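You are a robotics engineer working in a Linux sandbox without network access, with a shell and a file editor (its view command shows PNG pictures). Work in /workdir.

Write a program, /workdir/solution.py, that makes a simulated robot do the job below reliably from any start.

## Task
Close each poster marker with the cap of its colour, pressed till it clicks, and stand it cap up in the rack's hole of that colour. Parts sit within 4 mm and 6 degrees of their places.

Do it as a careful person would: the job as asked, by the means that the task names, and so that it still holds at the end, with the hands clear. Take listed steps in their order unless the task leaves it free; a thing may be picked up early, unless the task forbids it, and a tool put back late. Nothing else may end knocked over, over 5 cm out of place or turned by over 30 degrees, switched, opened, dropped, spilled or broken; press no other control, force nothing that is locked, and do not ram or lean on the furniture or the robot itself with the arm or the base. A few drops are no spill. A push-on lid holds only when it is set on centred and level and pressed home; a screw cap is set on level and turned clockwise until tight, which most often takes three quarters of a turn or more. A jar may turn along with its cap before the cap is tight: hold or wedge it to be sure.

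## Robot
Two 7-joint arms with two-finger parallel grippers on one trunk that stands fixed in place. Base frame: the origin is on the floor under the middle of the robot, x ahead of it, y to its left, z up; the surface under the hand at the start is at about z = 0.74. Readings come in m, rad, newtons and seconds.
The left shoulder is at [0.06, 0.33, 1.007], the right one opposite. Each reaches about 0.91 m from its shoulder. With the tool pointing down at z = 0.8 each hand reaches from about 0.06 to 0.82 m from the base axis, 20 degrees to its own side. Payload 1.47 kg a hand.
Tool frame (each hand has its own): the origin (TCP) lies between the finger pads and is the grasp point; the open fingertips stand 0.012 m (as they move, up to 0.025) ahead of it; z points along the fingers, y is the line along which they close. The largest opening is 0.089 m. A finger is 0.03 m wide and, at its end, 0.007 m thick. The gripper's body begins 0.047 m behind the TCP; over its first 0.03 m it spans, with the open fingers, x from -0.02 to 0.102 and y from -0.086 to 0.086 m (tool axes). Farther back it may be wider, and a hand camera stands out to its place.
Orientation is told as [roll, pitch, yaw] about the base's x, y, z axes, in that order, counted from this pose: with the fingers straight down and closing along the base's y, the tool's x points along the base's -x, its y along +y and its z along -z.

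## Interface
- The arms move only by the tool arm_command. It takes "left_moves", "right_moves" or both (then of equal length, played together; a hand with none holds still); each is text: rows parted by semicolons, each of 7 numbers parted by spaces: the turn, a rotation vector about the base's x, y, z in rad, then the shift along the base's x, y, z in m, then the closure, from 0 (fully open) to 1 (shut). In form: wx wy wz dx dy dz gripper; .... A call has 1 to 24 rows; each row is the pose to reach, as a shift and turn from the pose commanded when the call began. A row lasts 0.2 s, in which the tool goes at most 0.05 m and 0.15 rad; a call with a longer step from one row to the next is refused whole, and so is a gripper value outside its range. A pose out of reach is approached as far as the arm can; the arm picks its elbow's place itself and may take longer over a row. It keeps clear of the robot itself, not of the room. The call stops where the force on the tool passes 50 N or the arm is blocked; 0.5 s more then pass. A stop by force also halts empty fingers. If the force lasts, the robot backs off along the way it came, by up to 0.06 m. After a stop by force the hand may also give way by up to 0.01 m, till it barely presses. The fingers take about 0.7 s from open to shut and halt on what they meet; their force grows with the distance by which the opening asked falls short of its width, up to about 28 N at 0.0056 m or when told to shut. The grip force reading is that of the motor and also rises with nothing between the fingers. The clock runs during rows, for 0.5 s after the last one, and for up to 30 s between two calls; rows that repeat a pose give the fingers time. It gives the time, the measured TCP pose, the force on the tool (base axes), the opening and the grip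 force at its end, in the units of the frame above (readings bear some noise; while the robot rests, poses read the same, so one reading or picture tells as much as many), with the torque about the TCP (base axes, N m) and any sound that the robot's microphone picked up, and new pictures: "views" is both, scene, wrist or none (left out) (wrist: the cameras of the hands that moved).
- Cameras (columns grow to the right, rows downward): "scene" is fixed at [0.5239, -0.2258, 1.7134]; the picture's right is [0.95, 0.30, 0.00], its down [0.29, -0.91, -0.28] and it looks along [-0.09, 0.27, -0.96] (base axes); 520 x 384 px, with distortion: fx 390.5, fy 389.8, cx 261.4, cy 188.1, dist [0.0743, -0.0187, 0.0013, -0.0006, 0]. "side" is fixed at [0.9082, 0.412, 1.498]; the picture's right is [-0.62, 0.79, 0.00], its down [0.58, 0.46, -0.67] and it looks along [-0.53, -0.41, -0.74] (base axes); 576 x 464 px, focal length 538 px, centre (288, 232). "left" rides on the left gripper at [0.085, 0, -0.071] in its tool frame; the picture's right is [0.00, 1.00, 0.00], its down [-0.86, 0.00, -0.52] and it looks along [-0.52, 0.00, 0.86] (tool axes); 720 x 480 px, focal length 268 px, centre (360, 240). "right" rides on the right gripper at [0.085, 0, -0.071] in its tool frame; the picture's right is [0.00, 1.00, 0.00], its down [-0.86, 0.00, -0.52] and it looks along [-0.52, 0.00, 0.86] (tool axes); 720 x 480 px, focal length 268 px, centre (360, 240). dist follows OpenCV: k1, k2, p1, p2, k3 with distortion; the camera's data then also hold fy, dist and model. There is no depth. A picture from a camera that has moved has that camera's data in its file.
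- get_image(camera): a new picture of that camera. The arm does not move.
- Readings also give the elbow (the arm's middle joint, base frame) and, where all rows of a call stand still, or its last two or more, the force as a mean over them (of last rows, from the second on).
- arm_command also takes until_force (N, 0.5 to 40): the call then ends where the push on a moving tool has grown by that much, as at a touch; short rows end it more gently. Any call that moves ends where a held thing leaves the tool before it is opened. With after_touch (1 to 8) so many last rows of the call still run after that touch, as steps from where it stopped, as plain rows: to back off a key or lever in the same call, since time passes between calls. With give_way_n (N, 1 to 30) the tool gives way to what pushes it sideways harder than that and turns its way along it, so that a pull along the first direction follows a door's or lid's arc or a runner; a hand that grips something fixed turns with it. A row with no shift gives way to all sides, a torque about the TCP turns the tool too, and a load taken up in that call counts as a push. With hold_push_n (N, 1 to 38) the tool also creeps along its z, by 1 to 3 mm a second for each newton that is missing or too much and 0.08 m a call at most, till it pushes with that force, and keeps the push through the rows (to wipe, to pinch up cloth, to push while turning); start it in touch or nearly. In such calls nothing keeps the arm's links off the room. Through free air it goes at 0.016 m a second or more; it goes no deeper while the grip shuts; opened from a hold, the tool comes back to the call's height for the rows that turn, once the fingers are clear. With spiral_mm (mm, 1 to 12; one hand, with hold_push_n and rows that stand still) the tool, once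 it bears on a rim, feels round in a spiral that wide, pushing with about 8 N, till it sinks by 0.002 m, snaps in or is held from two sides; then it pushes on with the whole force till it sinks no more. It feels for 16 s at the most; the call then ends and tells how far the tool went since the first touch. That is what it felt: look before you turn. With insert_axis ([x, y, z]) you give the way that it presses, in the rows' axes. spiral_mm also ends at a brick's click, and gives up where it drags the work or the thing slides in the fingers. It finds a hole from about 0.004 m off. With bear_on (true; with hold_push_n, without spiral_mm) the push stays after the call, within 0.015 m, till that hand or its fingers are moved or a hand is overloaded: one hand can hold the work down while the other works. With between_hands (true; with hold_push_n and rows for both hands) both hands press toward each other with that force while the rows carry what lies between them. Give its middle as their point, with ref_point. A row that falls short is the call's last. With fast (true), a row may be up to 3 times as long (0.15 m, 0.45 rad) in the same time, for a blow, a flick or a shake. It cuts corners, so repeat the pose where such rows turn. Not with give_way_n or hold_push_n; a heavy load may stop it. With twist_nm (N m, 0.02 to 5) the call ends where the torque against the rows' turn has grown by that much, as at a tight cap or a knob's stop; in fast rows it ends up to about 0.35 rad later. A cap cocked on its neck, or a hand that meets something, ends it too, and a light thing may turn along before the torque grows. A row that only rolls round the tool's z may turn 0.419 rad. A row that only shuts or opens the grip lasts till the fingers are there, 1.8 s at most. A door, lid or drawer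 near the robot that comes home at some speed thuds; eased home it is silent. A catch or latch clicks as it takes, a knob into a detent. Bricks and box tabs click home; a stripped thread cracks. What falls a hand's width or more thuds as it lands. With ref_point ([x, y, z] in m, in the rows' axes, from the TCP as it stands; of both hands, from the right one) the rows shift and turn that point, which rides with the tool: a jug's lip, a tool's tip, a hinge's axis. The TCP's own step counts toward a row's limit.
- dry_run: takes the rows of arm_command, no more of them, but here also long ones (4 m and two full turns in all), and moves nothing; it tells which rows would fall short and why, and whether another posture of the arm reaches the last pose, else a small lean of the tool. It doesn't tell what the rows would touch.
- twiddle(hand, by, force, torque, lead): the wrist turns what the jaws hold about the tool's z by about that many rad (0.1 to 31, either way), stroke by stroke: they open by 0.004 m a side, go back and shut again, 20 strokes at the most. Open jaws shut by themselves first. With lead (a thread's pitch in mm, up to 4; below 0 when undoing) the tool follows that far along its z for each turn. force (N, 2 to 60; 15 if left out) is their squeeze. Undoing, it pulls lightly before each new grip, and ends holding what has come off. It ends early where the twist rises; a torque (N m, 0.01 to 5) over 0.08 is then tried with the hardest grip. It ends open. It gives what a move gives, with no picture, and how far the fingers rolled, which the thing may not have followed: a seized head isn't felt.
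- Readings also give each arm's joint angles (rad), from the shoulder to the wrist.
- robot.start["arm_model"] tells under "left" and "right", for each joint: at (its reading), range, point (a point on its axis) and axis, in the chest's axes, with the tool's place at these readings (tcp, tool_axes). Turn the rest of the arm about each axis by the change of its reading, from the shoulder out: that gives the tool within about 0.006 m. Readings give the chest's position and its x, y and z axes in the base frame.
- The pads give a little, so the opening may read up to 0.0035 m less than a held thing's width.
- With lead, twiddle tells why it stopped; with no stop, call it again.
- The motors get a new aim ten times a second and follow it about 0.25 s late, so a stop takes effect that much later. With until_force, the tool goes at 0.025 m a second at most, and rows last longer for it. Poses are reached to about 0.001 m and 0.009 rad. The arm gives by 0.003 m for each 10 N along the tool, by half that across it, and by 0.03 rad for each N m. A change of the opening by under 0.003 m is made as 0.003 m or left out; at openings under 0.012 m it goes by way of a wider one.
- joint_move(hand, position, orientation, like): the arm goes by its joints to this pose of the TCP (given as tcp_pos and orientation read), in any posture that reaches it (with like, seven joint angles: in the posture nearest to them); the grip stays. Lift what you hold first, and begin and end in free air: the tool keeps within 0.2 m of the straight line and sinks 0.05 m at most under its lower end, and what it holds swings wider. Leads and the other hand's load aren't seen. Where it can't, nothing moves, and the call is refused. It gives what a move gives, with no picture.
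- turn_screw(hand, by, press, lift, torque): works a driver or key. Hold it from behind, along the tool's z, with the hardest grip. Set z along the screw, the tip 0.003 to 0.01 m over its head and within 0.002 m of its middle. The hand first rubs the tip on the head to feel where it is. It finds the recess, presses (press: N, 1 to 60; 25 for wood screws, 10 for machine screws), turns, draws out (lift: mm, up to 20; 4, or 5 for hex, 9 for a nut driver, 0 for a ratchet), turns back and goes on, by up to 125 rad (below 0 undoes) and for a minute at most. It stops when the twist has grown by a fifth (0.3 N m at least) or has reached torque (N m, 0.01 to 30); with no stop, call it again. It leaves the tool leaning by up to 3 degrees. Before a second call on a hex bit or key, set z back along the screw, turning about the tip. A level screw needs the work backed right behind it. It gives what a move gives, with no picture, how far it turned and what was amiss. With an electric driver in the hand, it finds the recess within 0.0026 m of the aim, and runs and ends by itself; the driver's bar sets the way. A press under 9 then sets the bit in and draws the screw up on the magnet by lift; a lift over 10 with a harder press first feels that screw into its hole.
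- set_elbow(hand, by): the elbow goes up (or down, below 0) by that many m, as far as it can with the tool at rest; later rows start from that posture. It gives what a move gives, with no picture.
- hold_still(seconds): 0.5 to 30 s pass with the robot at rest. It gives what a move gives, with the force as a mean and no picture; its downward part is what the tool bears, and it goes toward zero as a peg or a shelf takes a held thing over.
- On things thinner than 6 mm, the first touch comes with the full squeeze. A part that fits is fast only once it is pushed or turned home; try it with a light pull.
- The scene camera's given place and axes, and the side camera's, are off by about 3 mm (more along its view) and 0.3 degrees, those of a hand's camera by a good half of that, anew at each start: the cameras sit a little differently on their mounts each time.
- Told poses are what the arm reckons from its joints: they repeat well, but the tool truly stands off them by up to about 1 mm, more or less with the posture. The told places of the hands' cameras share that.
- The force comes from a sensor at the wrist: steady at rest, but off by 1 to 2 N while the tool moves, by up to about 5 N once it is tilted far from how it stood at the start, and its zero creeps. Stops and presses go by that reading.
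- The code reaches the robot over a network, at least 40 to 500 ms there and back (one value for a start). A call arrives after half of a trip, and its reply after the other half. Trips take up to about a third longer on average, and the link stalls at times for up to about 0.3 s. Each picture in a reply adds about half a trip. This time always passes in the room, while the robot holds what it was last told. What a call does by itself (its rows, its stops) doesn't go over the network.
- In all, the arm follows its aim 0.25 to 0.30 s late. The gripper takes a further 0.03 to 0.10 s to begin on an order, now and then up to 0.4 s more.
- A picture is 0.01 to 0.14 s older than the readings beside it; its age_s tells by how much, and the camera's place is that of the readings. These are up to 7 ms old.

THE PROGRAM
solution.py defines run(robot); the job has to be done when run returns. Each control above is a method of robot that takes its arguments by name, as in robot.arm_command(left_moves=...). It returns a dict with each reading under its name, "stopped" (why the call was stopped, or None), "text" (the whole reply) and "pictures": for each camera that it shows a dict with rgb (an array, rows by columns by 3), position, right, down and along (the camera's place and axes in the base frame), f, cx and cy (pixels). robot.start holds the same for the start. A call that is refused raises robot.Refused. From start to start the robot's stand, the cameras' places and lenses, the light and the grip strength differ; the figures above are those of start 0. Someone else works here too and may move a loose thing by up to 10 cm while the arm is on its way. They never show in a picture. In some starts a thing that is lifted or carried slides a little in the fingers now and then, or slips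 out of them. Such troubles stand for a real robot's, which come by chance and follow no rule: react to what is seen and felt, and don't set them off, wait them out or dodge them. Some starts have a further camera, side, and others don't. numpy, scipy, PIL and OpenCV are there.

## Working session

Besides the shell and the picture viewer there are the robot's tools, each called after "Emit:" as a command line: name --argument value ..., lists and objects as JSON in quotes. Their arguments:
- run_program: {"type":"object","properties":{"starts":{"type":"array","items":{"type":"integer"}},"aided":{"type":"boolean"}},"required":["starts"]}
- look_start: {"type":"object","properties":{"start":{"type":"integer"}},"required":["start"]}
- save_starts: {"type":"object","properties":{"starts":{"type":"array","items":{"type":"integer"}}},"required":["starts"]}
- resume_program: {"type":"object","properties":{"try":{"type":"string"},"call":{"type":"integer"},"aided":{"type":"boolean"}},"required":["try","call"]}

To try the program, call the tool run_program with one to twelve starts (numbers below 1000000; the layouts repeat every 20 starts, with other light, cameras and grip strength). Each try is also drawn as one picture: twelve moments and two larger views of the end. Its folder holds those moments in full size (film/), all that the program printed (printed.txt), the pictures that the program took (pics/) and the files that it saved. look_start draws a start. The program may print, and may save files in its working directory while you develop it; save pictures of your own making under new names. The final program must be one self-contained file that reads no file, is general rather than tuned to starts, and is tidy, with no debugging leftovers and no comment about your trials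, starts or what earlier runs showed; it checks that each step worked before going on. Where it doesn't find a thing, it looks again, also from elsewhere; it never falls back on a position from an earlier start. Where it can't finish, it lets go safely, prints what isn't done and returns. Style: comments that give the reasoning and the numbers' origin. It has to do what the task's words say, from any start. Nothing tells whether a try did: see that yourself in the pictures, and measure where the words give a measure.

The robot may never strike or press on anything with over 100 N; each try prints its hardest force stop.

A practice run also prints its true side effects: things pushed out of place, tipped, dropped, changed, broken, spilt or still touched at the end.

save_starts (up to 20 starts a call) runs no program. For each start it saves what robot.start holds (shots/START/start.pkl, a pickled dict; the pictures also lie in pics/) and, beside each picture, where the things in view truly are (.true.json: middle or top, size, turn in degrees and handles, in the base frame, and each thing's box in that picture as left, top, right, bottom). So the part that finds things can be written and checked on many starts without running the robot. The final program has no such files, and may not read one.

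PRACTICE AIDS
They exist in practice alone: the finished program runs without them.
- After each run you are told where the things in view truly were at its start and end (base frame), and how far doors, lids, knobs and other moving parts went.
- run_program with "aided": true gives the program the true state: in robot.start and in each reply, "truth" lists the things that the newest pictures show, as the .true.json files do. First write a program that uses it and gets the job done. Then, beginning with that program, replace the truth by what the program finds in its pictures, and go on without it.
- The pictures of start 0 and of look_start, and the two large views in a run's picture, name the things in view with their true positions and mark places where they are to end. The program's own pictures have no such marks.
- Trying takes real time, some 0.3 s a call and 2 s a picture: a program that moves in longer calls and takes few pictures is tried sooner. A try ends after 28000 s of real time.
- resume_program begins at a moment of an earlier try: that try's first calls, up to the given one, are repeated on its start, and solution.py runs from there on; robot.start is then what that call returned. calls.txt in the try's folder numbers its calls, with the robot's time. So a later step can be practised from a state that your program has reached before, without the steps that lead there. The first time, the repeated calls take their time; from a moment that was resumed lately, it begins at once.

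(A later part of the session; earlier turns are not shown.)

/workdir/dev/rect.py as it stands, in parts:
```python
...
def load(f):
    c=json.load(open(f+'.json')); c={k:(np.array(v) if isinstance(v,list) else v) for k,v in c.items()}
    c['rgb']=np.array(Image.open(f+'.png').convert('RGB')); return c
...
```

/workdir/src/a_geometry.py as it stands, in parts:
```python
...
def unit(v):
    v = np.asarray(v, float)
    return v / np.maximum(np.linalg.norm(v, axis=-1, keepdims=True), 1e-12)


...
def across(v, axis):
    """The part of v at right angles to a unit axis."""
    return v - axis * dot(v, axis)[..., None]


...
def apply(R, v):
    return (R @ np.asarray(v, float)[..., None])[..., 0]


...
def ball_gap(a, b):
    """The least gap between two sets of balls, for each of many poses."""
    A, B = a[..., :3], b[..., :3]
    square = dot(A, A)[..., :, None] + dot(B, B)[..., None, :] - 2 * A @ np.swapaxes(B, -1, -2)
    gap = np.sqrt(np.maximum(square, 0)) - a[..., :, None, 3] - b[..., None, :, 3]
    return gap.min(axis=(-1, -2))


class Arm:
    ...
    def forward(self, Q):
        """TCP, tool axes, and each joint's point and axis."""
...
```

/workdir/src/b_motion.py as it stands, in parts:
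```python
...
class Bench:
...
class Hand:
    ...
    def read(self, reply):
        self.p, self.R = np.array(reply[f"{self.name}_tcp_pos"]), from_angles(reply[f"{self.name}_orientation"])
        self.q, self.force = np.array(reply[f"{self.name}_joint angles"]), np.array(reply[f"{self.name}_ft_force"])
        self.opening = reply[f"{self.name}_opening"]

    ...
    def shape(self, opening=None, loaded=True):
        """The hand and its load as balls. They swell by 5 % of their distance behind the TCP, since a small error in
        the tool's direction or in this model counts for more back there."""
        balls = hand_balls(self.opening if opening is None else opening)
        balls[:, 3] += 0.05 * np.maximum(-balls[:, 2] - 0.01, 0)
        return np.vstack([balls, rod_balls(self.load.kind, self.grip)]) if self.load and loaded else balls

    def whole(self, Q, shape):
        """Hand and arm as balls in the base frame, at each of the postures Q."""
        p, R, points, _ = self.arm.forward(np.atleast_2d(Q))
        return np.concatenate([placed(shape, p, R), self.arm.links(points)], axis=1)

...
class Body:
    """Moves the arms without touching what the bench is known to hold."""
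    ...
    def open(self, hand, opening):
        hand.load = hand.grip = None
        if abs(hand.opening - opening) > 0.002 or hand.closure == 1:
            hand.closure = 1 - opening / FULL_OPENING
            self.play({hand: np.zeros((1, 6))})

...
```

Emit:
run_program --starts '[2,3,4,5]' --aided true

```text
start 2: the program ran to its end; ended at 648 s after 451 calls; force stops 0; side effects: none; picture: runs/012_start2/film.png
truly, at the start (base frame, m): red poster marker middle [0.644, -0.169, 0.757], turned 90.0 degrees; orange poster marker middle [0.644, 0.306, 0.757], turned 90.0 degrees; yellow poster marker middle [0.644, -0.069, 0.757], turned 90.0 degrees; green poster marker middle [0.644, 0.398, 0.757], turned 90.0 degrees; blue poster marker middle [0.644, 0.26, 0.757], turned 90.0 degrees; purple poster marker middle [0.626, -0.119, 0.757], turned 90.0 degrees; black poster marker middle [0.626, 0.352, 0.757], turned 90.0 degrees; red poster marker cap middle [0.59, 0.136, 0.766], turned 90.0 degrees; orange poster marker cap middle [0.645, 0.028, 0.766], turned 90.0 degrees; yellow poster marker cap middle [0.645, 0.172, 0.766], turned 90.0 degrees; green poster marker cap middle [0.59, 0.064, 0.766], turned 90.0 degrees; blue poster marker cap middle [0.59, -0.008, 0.766], turned 90.0 degrees; purple poster marker cap middle [0.59, 0.208, 0.766], turned 90.0 degrees; black poster marker cap middle [0.645, 0.1, 0.766], turned 90.0 degrees; marker work board middle [0.69, 0.1, 0.746], turned -90.0 degrees; marker rack middle [0.778, 0.1, 0.772], turned -90.0 degrees
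truly, at the end (base frame, m): red poster marker middle [0.784, 0.214, 0.825], turned 139.0 degrees; orange poster marker middle [0.783, 0.177, 0.825], turned 5.0 degrees; yellow poster marker middle [0.784, 0.138, 0.825], turned -177.0 degrees; green poster marker middle [0.784, 0.101, 0.825], turned 1.0 degrees; blue poster marker middle [0.784, 0.063, 0.825], turned -6.0 degrees; purple poster marker middle [0.784, 0.024, 0.825], turned -175.0 degrees; black poster marker middle [0.785, -0.013, 0.825], turned -172.0 degrees; red poster marker cap middle [0.784, 0.214, 0.882], turned -135.0 degrees; orange poster marker cap middle [0.783, 0.177, 0.882], turned -47.0 degrees; yellow poster marker cap middle [0.784, 0.138, 0.882], turned 25.0 degrees; green poster marker cap middle [0.784, 0.101, 0.882], turned 145.0 degrees; blue poster marker cap middle [0.784, 0.063, 0.882], turned 120.0 degrees; purple poster marker cap middle [0.784, 0.024, 0.882], turned -60.0 degrees; black poster marker cap middle [0.785, -0.013, 0.882], turned 75.0 degrees
Not done: []

start 3: the program ran to its end; ended at 720 s after 436 calls; force stops 0; side effects: none; picture: runs/012_start3/film.png
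truly, at the start (base frame, m): red poster marker middle [0.594, -0.219, 0.757], turned 90.0 degrees; orange poster marker middle [0.594, 0.256, 0.757], turned 90.0 degrees; yellow poster marker middle [0.594, -0.119, 0.757], turned 90.0 degrees; green poster marker middle [0.594, 0.348, 0.757], turned 90.0 degrees; blue poster marker middle [0.594, 0.21, 0.757], turned 90.0 degrees; purple poster marker middle [0.576, -0.169, 0.757], turned 90.0 degrees; black poster marker middle [0.576, 0.302, 0.757], turned 90.0 degrees; red poster marker cap middle [0.54, 0.086, 0.766], turned 90.0 degrees; orange poster marker cap middle [0.595, -0.022, 0.766], turned 90.0 degrees; yellow poster marker cap middle [0.595, 0.122, 0.766], turned 90.0 degrees; green poster marker cap middle [0.54, 0.014, 0.766], turned 90.0 degrees; blue poster marker cap middle [0.54, -0.058, 0.766], turned 90.0 degrees; purple poster marker cap middle [0.54, 0.158, 0.766], turned 90.0 degrees; black poster marker cap middle [0.595, 0.05, 0.766], turned 90.0 degrees; marker work board middle [0.64, 0.05, 0.746], turned -90.0 degrees
truly, at the end (base frame, m): red poster marker middle [0.734, 0.165, 0.825], turned 180.0 degrees; orange poster marker middle [0.734, 0.127, 0.825], turned 35.0 degrees; yellow poster marker middle [0.735, 0.088, 0.825], turned 35.0 degrees; green poster marker middle [0.735, 0.051, 0.825], turned -7.0 degrees; blue poster marker middle [0.734, 0.013, 0.825], turned -4.0 degrees; purple poster marker middle [0.735, -0.026, 0.825], turned 4.0 degrees; black poster marker middle [0.735, -0.064, 0.825], turned -159.0 degrees; red poster marker cap middle [0.734, 0.165, 0.882], turned 81.0 degrees; orange poster marker cap middle [0.734, 0.127, 0.882], turned 135.0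 degrees; yellow poster marker cap middle [0.735, 0.088, 0.882], turned 15.0 degrees; green poster marker cap middle [0.735, 0.051, 0.882], turned 105.0 degrees; blue poster marker cap middle [0.734, 0.013, 0.882], turned 135.0 degrees; purple poster marker cap middle [0.735, -0.026, 0.882], turned 0.0 degrees; black poster marker cap middle [0.735, -0.064, 0.882], turned 134.0 degrees
black: no place where both hands can reach the black marker
black: no place where both hands can reach the black marker
black: no place where both hands can reach the black marker
black: no place where both hands can reach the black marker
black: no free way for the left arm
black: no free way for the left arm
black: no free way for the left arm
black: no free way for the left arm
Not done: []

start 4: the program ran to its end; ended at 604 s after 410 calls; force stops 0; side effects: none; picture: runs/012_start4/film.png
truly, at the start (base frame, m): red poster marker middle [0.544, -0.319, 0.757], turned 90.0 degrees; orange poster marker middle [0.544, 0.156, 0.757], turned 90.0 degrees; yellow poster marker middle [0.544, -0.219, 0.757], turned 90.0 degrees; green poster marker middle [0.544, 0.248, 0.757], turned 90.0 degrees; blue poster marker middle [0.544, 0.11, 0.757], turned 90.0 degrees; purple poster marker middle [0.526, -0.269, 0.757], turned 90.0 degrees; black poster marker middle [0.526, 0.202, 0.757], turned 90.0 degrees; red poster marker cap middle [0.49, -0.014, 0.766], turned 90.0 degrees; orange poster marker cap middle [0.545, -0.122, 0.766], turned 90.0 degrees; yellow poster marker cap middle [0.545, 0.022, 0.766], turned 90.0 degrees; green poster marker cap middle [0.49, -0.086, 0.766], turned 90.0 degrees; blue poster marker cap middle [0.49, -0.158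, 0.766], turned 90.0 degrees; purple poster marker cap middle [0.49, 0.058, 0.766], turned 90.0 degrees; black poster marker cap middle [0.545, -0.05, 0.766], turned 90.0 degrees; marker work board middle [0.59, -0.05, 0.746], turned -90.0 degrees; marker rack middle [0.678, -0.05, 0.772], turned -90.0 degrees
truly, at the end (base frame, m): red poster marker middle [0.685, 0.064, 0.825], turned 173.0 degrees; orange poster marker middle [0.685, 0.026, 0.825], turned -6.0 degrees; yellow poster marker middle [0.684, -0.012, 0.825], turned 176.0 degrees; green poster marker middle [0.685, -0.049, 0.825], turned -16.0 degrees; blue poster marker middle [0.684, -0.087, 0.825], turned -9.0 degrees; purple poster marker middle [0.684, -0.126, 0.825], turned 12.0 degrees; black poster marker middle [0.685, -0.164, 0.825], turned 148.0 degrees; red poster marker cap middle [0.685, 0.064, 0.882], turned 90.0 degrees; orange poster marker cap middle [0.685, 0.026, 0.882], turned 105.0 degrees; yellow poster marker cap middle [0.684, -0.012, 0.882], turned 90.0 degrees; green poster marker cap middle [0.685, -0.049, 0.882], turned 96.0 degrees; blue poster marker cap middle [0.684, -0.087, 0.882], turned 22.0 degrees; purple poster marker cap middle [0.684, -0.126, 0.882], turned 30.0 degrees; black poster marker cap middle [0.685, -0.164, 0.882], turned 97.0 degrees
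Not done: []

start 5: the program ran to its end; ended at 667 s after 466 calls; force stops 0; side effects: none; picture: runs/012_start5/film.png
truly, at the start (base frame, m): red poster marker middle [0.544, -0.219, 0.757], turned 90.0 degrees; orange poster marker middle [0.544, 0.256, 0.757], turned 90.0 degrees; yellow poster marker middle [0.544, -0.119, 0.757], turned 90.0 degrees; green poster marker middle [0.544, 0.348, 0.757], turned 90.0 degrees; blue poster marker middle [0.544, 0.21, 0.757], turned 90.0 degrees; purple poster marker middle [0.526, -0.169, 0.757], turned 90.0 degrees; black poster marker middle [0.526, 0.302, 0.757], turned 90.0 degrees; red poster marker cap middle [0.49, 0.086, 0.766], turned 90.0 degrees; orange poster marker cap middle [0.545, -0.022, 0.766], turned 90.0 degrees; yellow poster marker cap middle [0.545, 0.122, 0.766], turned 90.0 degrees; green poster marker cap middle [0.49, 0.014, 0.766], turned 90.0 degrees; blue poster marker cap middle [0.49, -0.058, 0.766], turned 90.0 degrees; purple poster marker cap middle [0.49, 0.158, 0.766], turned 90.0 degrees; black poster marker cap middle [0.545, 0.05, 0.766], turned 90.0 degrees; marker work board middle [0.59, 0.05, 0.746], turned -90.0 degrees; marker rack middle [0.678, 0.05, 0.772], turned -90.0 degrees
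truly, at the end (base frame, m): red poster marker middle [0.684, 0.164, 0.825], turned -68.0 degrees; orange poster marker middle [0.685, 0.127, 0.825], turned -8.0 degrees; yellow poster marker middle [0.684, 0.088, 0.825], turned 2.0 degrees; green poster marker middle [0.684, 0.05, 0.825], turned -9.0 degrees; blue poster marker middle [0.684, 0.012, 0.825], turned -5.0 degrees; purple poster marker middle [0.684, -0.026, 0.825], turned 5.0 degrees; black poster marker middle [0.684, -0.063, 0.825], turned -38.0 degrees; red poster marker cap middle [0.684, 0.164, 0.882], turned -120.0 degrees; orange poster marker cap middle [0.685, 0.127, 0.882], turned 1.0 degrees; yellow poster marker cap middle [0.684, 0.088, 0.882], turned -6.0 degrees; green poster marker cap middle [0.684, 0.05, 0.882], turned 90.0 degrees; blue poster marker cap middle [0.684, 0.012, 0.882], turned 105.0 degrees; purple poster marker cap middle [0.684, -0.026, 0.882], turned 29.0 degrees; black poster marker cap middle [0.684, -0.063, 0.882], turned 53.0 degrees
black: no place where both hands can reach the black marker
black: no place where both hands can reach the black marker
black: no place where both hands can reach the black marker
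black: no place where both hands can reach the black marker
yellow: the black cap slipped out of the fingers
Not done: []
```

```bash
cd /workdir; for s in 2 3 4 5; do echo == $s; grep "MOVED\|TROUB\|REFUSED\|SHORT\|stopped [^N]\|END\|OUT OF\|fingertips\|hand_over\|lay_down" runs/012_start$s/notes.txt | cut -c1-260; echo -n "clicks: "; grep -A1 "heard snap" runs/012_start$s/notes.txt | grep " F " | awk '{printf "%s(%s,%s) ", $4,$6,$8}'; echo; grep inserted runs/012_start$s/notes.txt | awk '{printf "%s ", $0}' | sed 's/  */ /g' | cut -c1-600; echo; done; awk '/press/{n++} n==2' runs/012_start4/notes.txt | head -20
```

```text
== 2
  29.4 #18    REFUSED joint_move it found no way there; nothing moved [array([ 0.597,  0.478, -0.801,  1.588,  0.36 ,  1.225,  2.873]), array([ 0.391,  0.506, -0.105,  1.354,  0.051,  1.285, -2.334])] [ 0.106  0.773 -0.151  1.346  1.275  1.666 -2.05 ]
 164.7 #108    REFUSED joint_move it found no way there; nothing moved [array([ 0.346,  0.557, -0.117,  1.436,  0.579,  1.363,  0.236]), array([ 0.188, -0.415, -0.225,  2.199, -0.089,  1.347, -2.098])] [ 0.565  0.662 -0.126  1.292 -0.166  0.808 -2.57 ]
 503.8 #353   hand_over left
 532.4 #370    REFUSED joint_move it found no way there; nothing moved [array([ 0.138,  0.396, -0.194,  1.522,  0.079,  1.23 , -0.066]), array([ 0.585,  0.374, -0.173,  1.689,  0.478,  0.763, -0.384])] [ 0.999  0.597 -0.329  1.267 -0.5    0.615 -2.212]
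 647.5 #448 END cpu 32 {'red': 0, 'orange': 0, 'yellow': 0, 'green': 0, 'blue': 0, 'purple': 0, 'black': 0}
clicks: 18.0(2.0,-2.1) 15.8(0.8,-2.5) 19.0(0.6,-2.0) 16.0(1.2,-1.7) 19.7(1.3,-2.3) 16.0(1.0,-1.7) 20.4(1.4,-2.5) 
 98.5 #57 inserted [-0. -0. 0.034] [-0.6 -0.3 0.3] 189.5 #118 inserted [-0. 0.001 0.034] [ 0.7 -0.5 0.8] 265.9 #174 inserted [-0.001 -0. 0.034] [-0.4 -0.1 0. ] 344.8 #231 inserted [-0. -0.001 0.034] [-0.8 -0.3 -0.3] 430.1 #299 inserted [-0. 0. 0.034] [ 0. -0.6 0.6] 555.2 #378 inserted [-0.001 -0. 0.034] [-0.7 -0.1 0. ] 636.9 #441 inserted [-0.001 -0. 0.034] [ 0. -0.4 0.6] 

== 3
 286.0 #186 TROUBLE no place where both hands can reach the black marker
 286.0 #186 TROUBLE no place where both hands can reach the black marker
 286.0 #186 TROUBLE no place where both hands can reach the black marker
 286.0 #186 TROUBLE no place where both hands can reach the black marker
 286.0 #186   lay_down left
 315.1 #197   lay_down right
 330.2 #204    MOVED black poster marker cap [0.552, 0.194, 0.766] -> [0.55, 0.187, 0.758] -92.0 90
 442.0 #270    REFUSED joint_move it found no way there; nothing moved [array([ 0.319,  0.372, -0.192,  1.965,  0.093,  0.808,  0.075]), array([ 0.386,  0.281, -0.148,  1.681,  0.045,  1.185, -1.344])] [ 0.081  0.828 -0.158  1.468  1.236  1.725 -2.242]
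 680.6 #414 TROUBLE no free way for the left arm
 680.6 #414 TROUBLE no free way for the left arm
 680.6 #414 TROUBLE no free way for the left arm
 680.6 #414 TROUBLE no free way for the left arm
 689.8 #415    REFUSED joint_move it found no way there; nothing moved [array([ 0.712,  0.62 , -0.058,  1.677, -1.489,  1.314, -0.628]), array([ 1.297,  1.164, -0.077,  1.201, -1.353,  1.564,  1.988])] [ 0.953  0.731 -0.149  1.642 -1.93   1.128 -0.665]
 719.8 #434 END cpu 49 {'red': 0, 'orange': 0, 'yellow': 0, 'green': 0, 'blue': 0, 'purple': 0, 'black': 8}
clicks: 16.1(1.3,-3.4) 15.9(1.3,-10.6) 13.0(0.8,-3.1) 12.4(1.3,-2.5) 17.6(1.1,-2.9) 20.5(1.1,-2.8) 23.7(1.2,-1.8) 
 80.1 #51 inserted [-0. -0.001 0.034] [0.4 0.2 0.6] 170.2 #115 inserted [-0.001 -0. 0.034] [0.4 0.3 0.7] 252.2 #165 inserted [-0.001 -0.001 0.034] [ 0.7 -0.3 0.3] 405.0 #250 inserted [-0. -0. 0.034] [0.8 0.4 0.7] 510.6 #307 inserted [ 0. -0.001 0.033] [ 1.3 -0.4 0.4] 602.6 #366 inserted [-0. -0. 0.034] [0.6 0.1 0.5] 706.1 #426 inserted [-0.001 -0. 0.035] [1.8 0.4 1.1] 

== 4
 113.0 #75    REFUSED joint_move it found no way there; nothing moved [array([ 0.518,  0.297, -0.176,  2.072,  0.079,  0.778,  0.29 ]), array([ 0.321,  0.056, -0.243,  1.97 ,  0.014,  1.121, -2.025])] [ 0.266  0.677 -0.145  1.666  1.179  1.603 -2.335]
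 211.2 #135    REFUSED joint_move it found no way there; nothing moved [array([ 0.304,  0.227, -0.136,  2.169,  0.045,  0.749,  0.138]), array([ 0.323,  0.054, -0.246,  1.974,  0.014,  1.115, -2.545])] [ 0.304  0.772 -0.124  1.519  1.234  1.589 -2.289]
 312.7 #197    MOVED blue poster marker cap [0.49, -0.158, 0.766] -> [0.504, -0.119, 0.758] 151.0 89
 604.3 #408 END cpu 29 {'red': 0, 'orange': 0, 'yellow': 0, 'green': 0, 'blue': 0, 'purple': 0, 'black': 0}
clicks: 19.9(2.0,-4.0) 20.8(0.6,-1.5) 17.0(1.5,-1.8) 19.7(2.6,-4.6) 15.9(2.5,-1.4) 26.6(0.5,-4.6) 21.3(2.6,-1.5) 
 76.7 #54 inserted [-0. 0. 0.034] [-0.2 0.3 0.5] 178.5 #115 inserted [-0.001 -0. 0.035] [-0.2 -0.2 1.1] 275.6 #175 inserted [-0.001 -0. 0.033] [-0.4 -0.2 0.3] 350.7 #229 inserted [-0. -0. 0.034] [-0.4 0.9 0. ] 429.8 #278 inserted [-0.002 0. 0.034] [-1.2 0.2 0. ] 510.7 #336 inserted [-0.001 0.001 0.033] [-0.7 0.3 0.4] 594.0 #401 inserted [-0. 0. 0.034] [-0.1 0.1 0.4] 

== 5
 259.2 #192 TROUBLE no place where both hands can reach the black marker
 259.2 #192 TROUBLE no place where both hands can reach the black marker
 259.2 #192 TROUBLE no place where both hands can reach the black marker
 259.2 #192 TROUBLE no place where both hands can reach the black marker
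 259.2 #192   lay_down left
 273.2 #194    REFUSED joint_move it found no way there; nothing moved [array([ 1.03 ,  0.367, -1.234,  2.349, -1.836, -0.405, -1.258]), array([ 0.187, -0.415, -0.222,  2.197, -0.094,  1.349, -2.091])] [ 0.951  0.463 -0.68   2.008 -1.143  0.384 -1.101]
 292.9 #203   lay_down right
 300.9 #206     joint_move heard thud stopped stopped (right hand): the held thing left the tool; the commanded pose is now the measured one
 300.9 #206 TROUBLE the black cap slipped out of the fingers
 455.8 #321    REFUSED joint_move it found no way there; nothing moved [array([ 0.18 , -0.41 , -0.215,  2.194, -0.089,  1.351, -0.002]), array([ 0.583,  0.487, -0.045,  1.506,  0.567,  1.011,  0.909])] [ 0.851  0.69  -0.145  1.229 -0.255  0.919 -2.264]
 666.7 #464 END cpu 43 {'red': 0, 'orange': 0, 'yellow': 1, 'green': 0, 'blue': 0, 'purple': 0, 'black': 4}
clicks: 14.9(1.5,-2.3) 19.8(1.8,-0.9) 19.2(0.7,-1.2) 20.1(0.8,-0.7) 15.0(0.9,-1.1) 24.8(0.8,-2.1) 23.3(1.1,-2.5) 
 65.7 #45 inserted [-0. 0. 0.035] [-0.2 0. 0.7] 150.9 #112 inserted [ 0. -0. 0.033] [ 0.1 -0.9 0.8] 231.0 #172 inserted [-0. -0. 0.034] [-0.4 0.2 0.5] 373.2 #260 inserted [-0.001 0.001 0.034] [0. 0. 0.3] 480.2 #329 inserted [-0. -0.001 0.034] [0.1 0.3 0.7] 565.6 #388 inserted [ 0. -0. 0.034] [ 0.4 -0.6 0.5] 656.5 #457 inserted [ 0. -0. 0.034] [0.3 0.2 0.2] 

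 145.2 #88   press right
 146.3 #89         F 1.7 lat 0.6 hold 0.2 0.2 pos 789.2 703.3 
 147.4 #90         F 5.6 lat 0.7 hold -0.0 0.1 pos 789.1 703.1 
 148.5 #91         F 7.6 lat 1.2 hold -0.4 0.7 pos 790.4 704.5 
 149.6 #92         F 8.6 lat 1.2 hold -0.6 1.0 pos 788.6 702.6 
 150.7 #93         F 10.4 lat 2.0 hold -1.3 1.4 pos 790.1 704.2 
 151.8 #94         F 12.9 lat 1.8 hold -1.3 1.7 pos 789.3 703.4 
 153.0 #95         F 13.6 lat 0.7 hold -1.3 1.8 pos 786.9 700.9 
 154.1 #96         F 15.8 lat 0.5 hold -1.4 2.0 pos 789.2 703.4 
 155.2 #97         F 16.8 lat 0.8 hold -1.3 2.4 pos 788.3 702.6 
 156.3 #98         F 19.9 lat 1.6 hold -1.7 2.8 pos 788.7 703.2 
 157.4 #99         F 20.8 lat 0.9 hold -1.6 3.1 pos 787.5 701.7 
 158.5 #100     arm_command heard snap stopped None
 158.5 #100         F 20.8 lat 0.6 hold -1.5 3.4 pos 787.3 702.5 click
 159.6 #101         F 10.7 lat 4.0 hold -1.0 3.3 pos 780.4 695.5 click
 160.7 #102         F 4.4 lat 2.4 hold -1.0 2.3 pos 785.3 700.6 click
 161.8 #103         F 2.5 lat 1.6 hold -0.4 2.4 pos 788.1 703.4 click
 164.7 #105   stand right
 164.7 #105    stand_by left
 164.7 #105         route left True 3
```

```bash
cd /workdir; grep -v " F " runs/012_start4/notes.txt | awk '$1>170 && $1<330' | cut -c1-220; grep -v " F " runs/012_start3/notes.txt | awk '($1>250 && $1<290) || $1>600' | cut -c1-220 | uniq | head -50; python - <<'E'
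import pickle,numpy as np
L=pickle.load(open('runs/012_start4/log.pkl','rb'))['log']
for e in L:
    if 120<e['n']<200: print(e['n'],e['camera'],e['tag'],e['truth']['blue poster marker cap']['centre'],end=' | ')
E
```

```text
 178.5 #115        inserted [-0.001 -0.     0.035] [-0.2 -0.2  1.1]
 182.2 #119  finish green
 182.2 #119   pick right green cap
 194.6 #126       picked at 17.0 ang 0 open 0.0177 q [ 0.585  0.246 -0.073  2.11   0.024  0.791 -2.382]
 194.6 #126   pick left green marker
 208.6 #134       picked at 55.0 ang 90 open 0.0156 q [ 0.304  0.227 -0.136  2.169  0.045  0.749  0.138]
 208.6 #134   put_cap_on left right
 208.6 #134    bring_together left right
 208.6 #134     stand_by right
 211.2 #135         route left False 3
 211.2 #135    REFUSED joint_move it found no way there; nothing moved [array([ 0.304,  0.227, -0.136,  2.169,  0.045,  0.749,  0.138]), array([ 0.323,  0.054, -0.246,  1.974,  0.014,  1.115, -2.545])] [ 0.304  0.772 -0.
 239.2 #142       together [ 0.537 -0.038  0.85 ] [-0.095 -0.31   0.946] [ 0.26   0.925 -0.056  1.471  1.211  1.517 -2.377] [ 0.468  0.126 -0.026  2.065  0.351  0.759 -2.48 ]
 246.4 #151   press right
 257.6 #161     arm_command heard snap stopped None
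 263.9 #166   stand right
 263.9 #166         route right False None
 263.9 #166    stand_by left
 263.9 #166         route left True 3
 275.6 #175        inserted [-0.001 -0.     0.033] [-0.4 -0.2  0.3]
 279.4 #179  finish red
 279.4 #179   pick right red marker
 295.6 #188       picked at 55.0 ang 90 open 0.0156 q [ 0.234  0.209 -0.216  2.194  0.061  0.744 -0.021]
 295.6 #188   pick left red cap
 305.6 #195       picked at 18.1 ang -15 open 0.018 q [ 0.73   0.297 -0.01   2.101 -0.305  0.572 -2.176]
 305.6 #195   put_cap_on right left
 305.6 #195    bring_together right left
 305.6 #195     stand_by left
 308.3 #196         route right False 3
 312.7 #197    MOVED blue poster marker cap [0.49, -0.158, 0.766] -> [0.504, -0.119, 0.758] 151.0 89
 317.5 #200       together [ 0.482 -0.045  0.851] [-0.042  0.328  0.944] [ 0.162  0.841 -0.08   1.628  1.031  1.663 -2.433] [ 0.644  0.075  0.07   2.162 -0.073  0.585 -1.749]
 322.3 #206   press left
 252.2 #165        inserted [-0.001 -0.001  0.034] [ 0.7 -0.3  0.3]
 256.3 #169  finish black
 256.3 #169   pick right black cap
 259.7 #170    stand_by left
 271.8 #177       picked at 18.1 ang -15 open 0.0179 q [ 0.771  0.749 -0.093  1.344 -0.229  1.04  -1.536]
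 271.8 #177   pick left black marker
 286.0 #186       picked at 59.1 ang 60 open 0.0161 q [-0.047  0.178  0.005  2.473 -0.602 -0.04  -2.58 ]
 286.0 #186   put_cap_on left right
 286.0 #186    bring_together left right
 286.0 #186 TROUBLE no place where both hands can reach the black marker
 286.0 #186  finish black
 286.0 #186   put_cap_on left right
 286.0 #186    bring_together left right
 286.0 #186 TROUBLE no place where both hands can reach the black marker
 286.0 #186  finish black
 286.0 #186   put_cap_on left right
 286.0 #186    bring_together left right
 286.0 #186 TROUBLE no place where both hands can reach the black marker
 286.0 #186  finish black
 286.0 #186   put_cap_on left right
 286.0 #186    bring_together left right
 286.0 #186 TROUBLE no place where both hands can reach the black marker
 286.0 #186  finish yellow
 286.0 #186   lay_down left
 286.0 #186    stand_by right
 602.6 #366        inserted [-0.    -0.     0.034] [0.6 0.1 0.5]
 606.7 #370  finish black
 606.7 #370   pick right black marker
 609.5 #371    stand_by left
 611.0 #372         route right False 4
 631.8 #382       picked at 55.0 ang 90 open 0.0156 q [ 0.71   0.625 -0.122  1.553  0.091  0.969  2.445]
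 631.8 #382   pick left black cap
 633.0 #383    stand_by right
 647.9 #391       picked at 23.0 ang -90 open 0.0177 q [ 0.436  0.288 -0.155  2.073  0.056  0.787  0.166]
 647.9 #391   put_cap_on right left
 647.9 #391    bring_together right left
 647.9 #391     stand_by left
 656.3 #395         route left True 4
 661.4 #398       together [0.565 0.149 0.85 ] [0.235 0.297 0.925] [ 1.215  1.159 -0.108  1.227 -1.401  1.475  1.997] [ 0.801  0.56  -0.079  1.719 -1.054  1.525 -0.909]
 667.5 #404   press left
 674.9 #410     arm_command heard snap stopped None
 680.6 #414   stand left
 680.6 #414    stand_by right
 680.6 #414         route right True None
 680.6 #414    stand_by right
 680.6 #414         route right True None
 680.6 #414         route left True None
 680.6 #414 TROUBLE no free way for the left arm
 680.6 #414  finish black
 680.6 #414   stand left
122 right finish/pick [0.49, -0.158, 0.766] | 129 left finish/pick [0.49, -0.158, 0.766] | 143 left finish/put_cap_on [0.49, -0.158, 0.766] | 144 right finish/put_cap_on [0.49, -0.158, 0.766] | 146 left finish/put_cap_on [0.49, -0.158, 0.766] | 147 right finish/put_cap_on [0.49, -0.158, 0.766] | 149 left finish/put_cap_on [0.49, -0.158, 0.766] | 150 right finish/put_cap_on [0.49, -0.158, 0.766] | 170 right finish/stand [0.49, -0.158, 0.766] | 172 right finish/stand [0.49, -0.158, 0.766] | 174 right finish/stand [0.49, -0.158, 0.766] | 179 right finish/stand [0.49, -0.158, 0.766] | 183 right finish/pick [0.49, -0.158, 0.766] | 191 left finish/pick [0.49, -0.158, 0.766] | 
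```

```bash
cd /workdir; cat > dev/t_ref.py <<'E'
import pickle,re,glob
exec(open('src/a_geometry.py').read()+open('src/b_motion.py').read())
np.set_printoptions(precision=3,suppress=True,linewidth=200)
class R_: start=pickle.load(open('shots/0/start.pkl','rb'))
b=Bench(); body=Body(R_,b)
for f in sorted(glob.glob('runs/01[2-9]*/notes.txt')):
  for l in open(f):
    if 'REFUSED' in l:
        v=np.array(re.findall(r'-?\d+\.\d*',l.split('moved')[1]),float).reshape(3,7)
        best=None
        for i,h in enumerate(body.hands):
            Q=np.linspace(v[i],v[2],30); p,R,P,_=h.arm.forward(Q); o=h.other.whole(v[1-i],h.shape(.017))
            g=ball_gap(h.whole(Q,h.shape(.017)),o).min()
            d=unit(p[-1]-p[0]); dev=np.linalg.norm(across(p-p[0],d),axis=1).max()
            cam=p+apply(R,[.092,0,-.083]); fore=np.linspace(P[:,3],P[:,5],10); sd=np.linalg.norm(cam-fore,axis=2).min()
            print(f[5:15],h.name,'dq %.2f'%np.abs(v[2]-v[i]).max(),'sink %.3f dev %.3f other %.3f cam-forearm %.3f'%(min(p[0,2],p[-1,2])-p[:,2].min(),dev,g,sd),p[0],p[-1])
E
python dev/t_ref.py
```

```text
012_start2 left dq 4.92 sink 0.051 dev 0.052 other 0.164 cam-forearm 0.166 [0.635 0.354 0.957] [0.642 0.094 0.956]
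012_start2 right dq 1.22 sink 0.034 dev 0.049 other 0.352 cam-forearm 0.177 [ 0.644 -0.14   0.968] [ 0.642 -0.093  0.956]
012_start2 left dq 2.81 sink 0.013 dev 0.033 other 0.305 cam-forearm 0.171 [0.594 0.073 0.929] [0.724 0.024 0.955]
012_start2 right dq 1.08 sink 0.000 dev 0.072 other 0.039 cam-forearm 0.171 [ 0.42  -0.36   1.049] [ 0.724 -0.024  0.955]
012_start2 left dq 2.15 sink 0.000 dev 0.071 other -0.097 cam-forearm 0.181 [0.645 0.341 0.969] [ 0.655 -0.162  1.082]
012_start2 right dq 1.83 sink 0.000 dev 0.021 other 0.074 cam-forearm 0.181 [ 0.631 -0.016  0.967] [0.655 0.162 1.082]
012_start3 left dq 2.32 sink 0.025 dev 0.053 other 0.204 cam-forearm 0.180 [0.587 0.256 0.835] [0.598 0.115 0.886]
012_start3 right dq 1.19 sink 0.006 dev 0.040 other 0.262 cam-forearm 0.180 [ 0.595 -0.189  0.969] [ 0.597 -0.115  0.886]
012_start3 left dq 0.44 sink 0.000 dev 0.013 other 0.018 cam-forearm 0.228 [0.676 0.127 0.949] [ 0.664 -0.067  0.941]
012_start3 right dq 2.65 sink 0.000 dev 0.024 other -0.052 cam-forearm 0.188 [0.483 0.168 0.81 ] [0.664 0.067 0.941]
012_start4 left dq 2.62 sink 0.020 dev 0.047 other 0.226 cam-forearm 0.177 [0.535 0.156 0.836] [0.527 0.035 0.886]
012_start4 right dq 1.17 sink 0.002 dev 0.032 other 0.102 cam-forearm 0.177 [ 0.544 -0.29   0.969] [ 0.527 -0.035  0.886]
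012_start4 left dq 2.43 sink 0.018 dev 0.041 other 0.236 cam-forearm 0.179 [0.535 0.248 0.835] [ 0.55  -0.007  0.886]
012_start4 right dq 1.22 sink 0.001 dev 0.027 other 0.151 cam-forearm 0.172 [ 0.544 -0.29   0.969] [0.55  0.007 0.886]
012_start5 left dq 0.79 sink 0.000 dev 0.028 other 0.337 cam-forearm 0.213 [0.521 0.302 0.84 ] [0.664 0.186 0.886]
012_start5 right dq 1.05 sink 0.000 dev 0.086 other 0.303 cam-forearm 0.185 [ 0.42  -0.361  1.05 ] [ 0.665 -0.186  0.886]
012_start5 left dq 2.26 sink 0.000 dev 0.098 other -0.098 cam-forearm 0.179 [0.42 0.36 1.05] [ 0.624 -0.126  0.955]
012_start5 right dq 3.17 sink 0.012 dev 0.017 other 0.143 cam-forearm 0.179 [0.568 0.082 0.96 ] [0.624 0.126 0.955]
```

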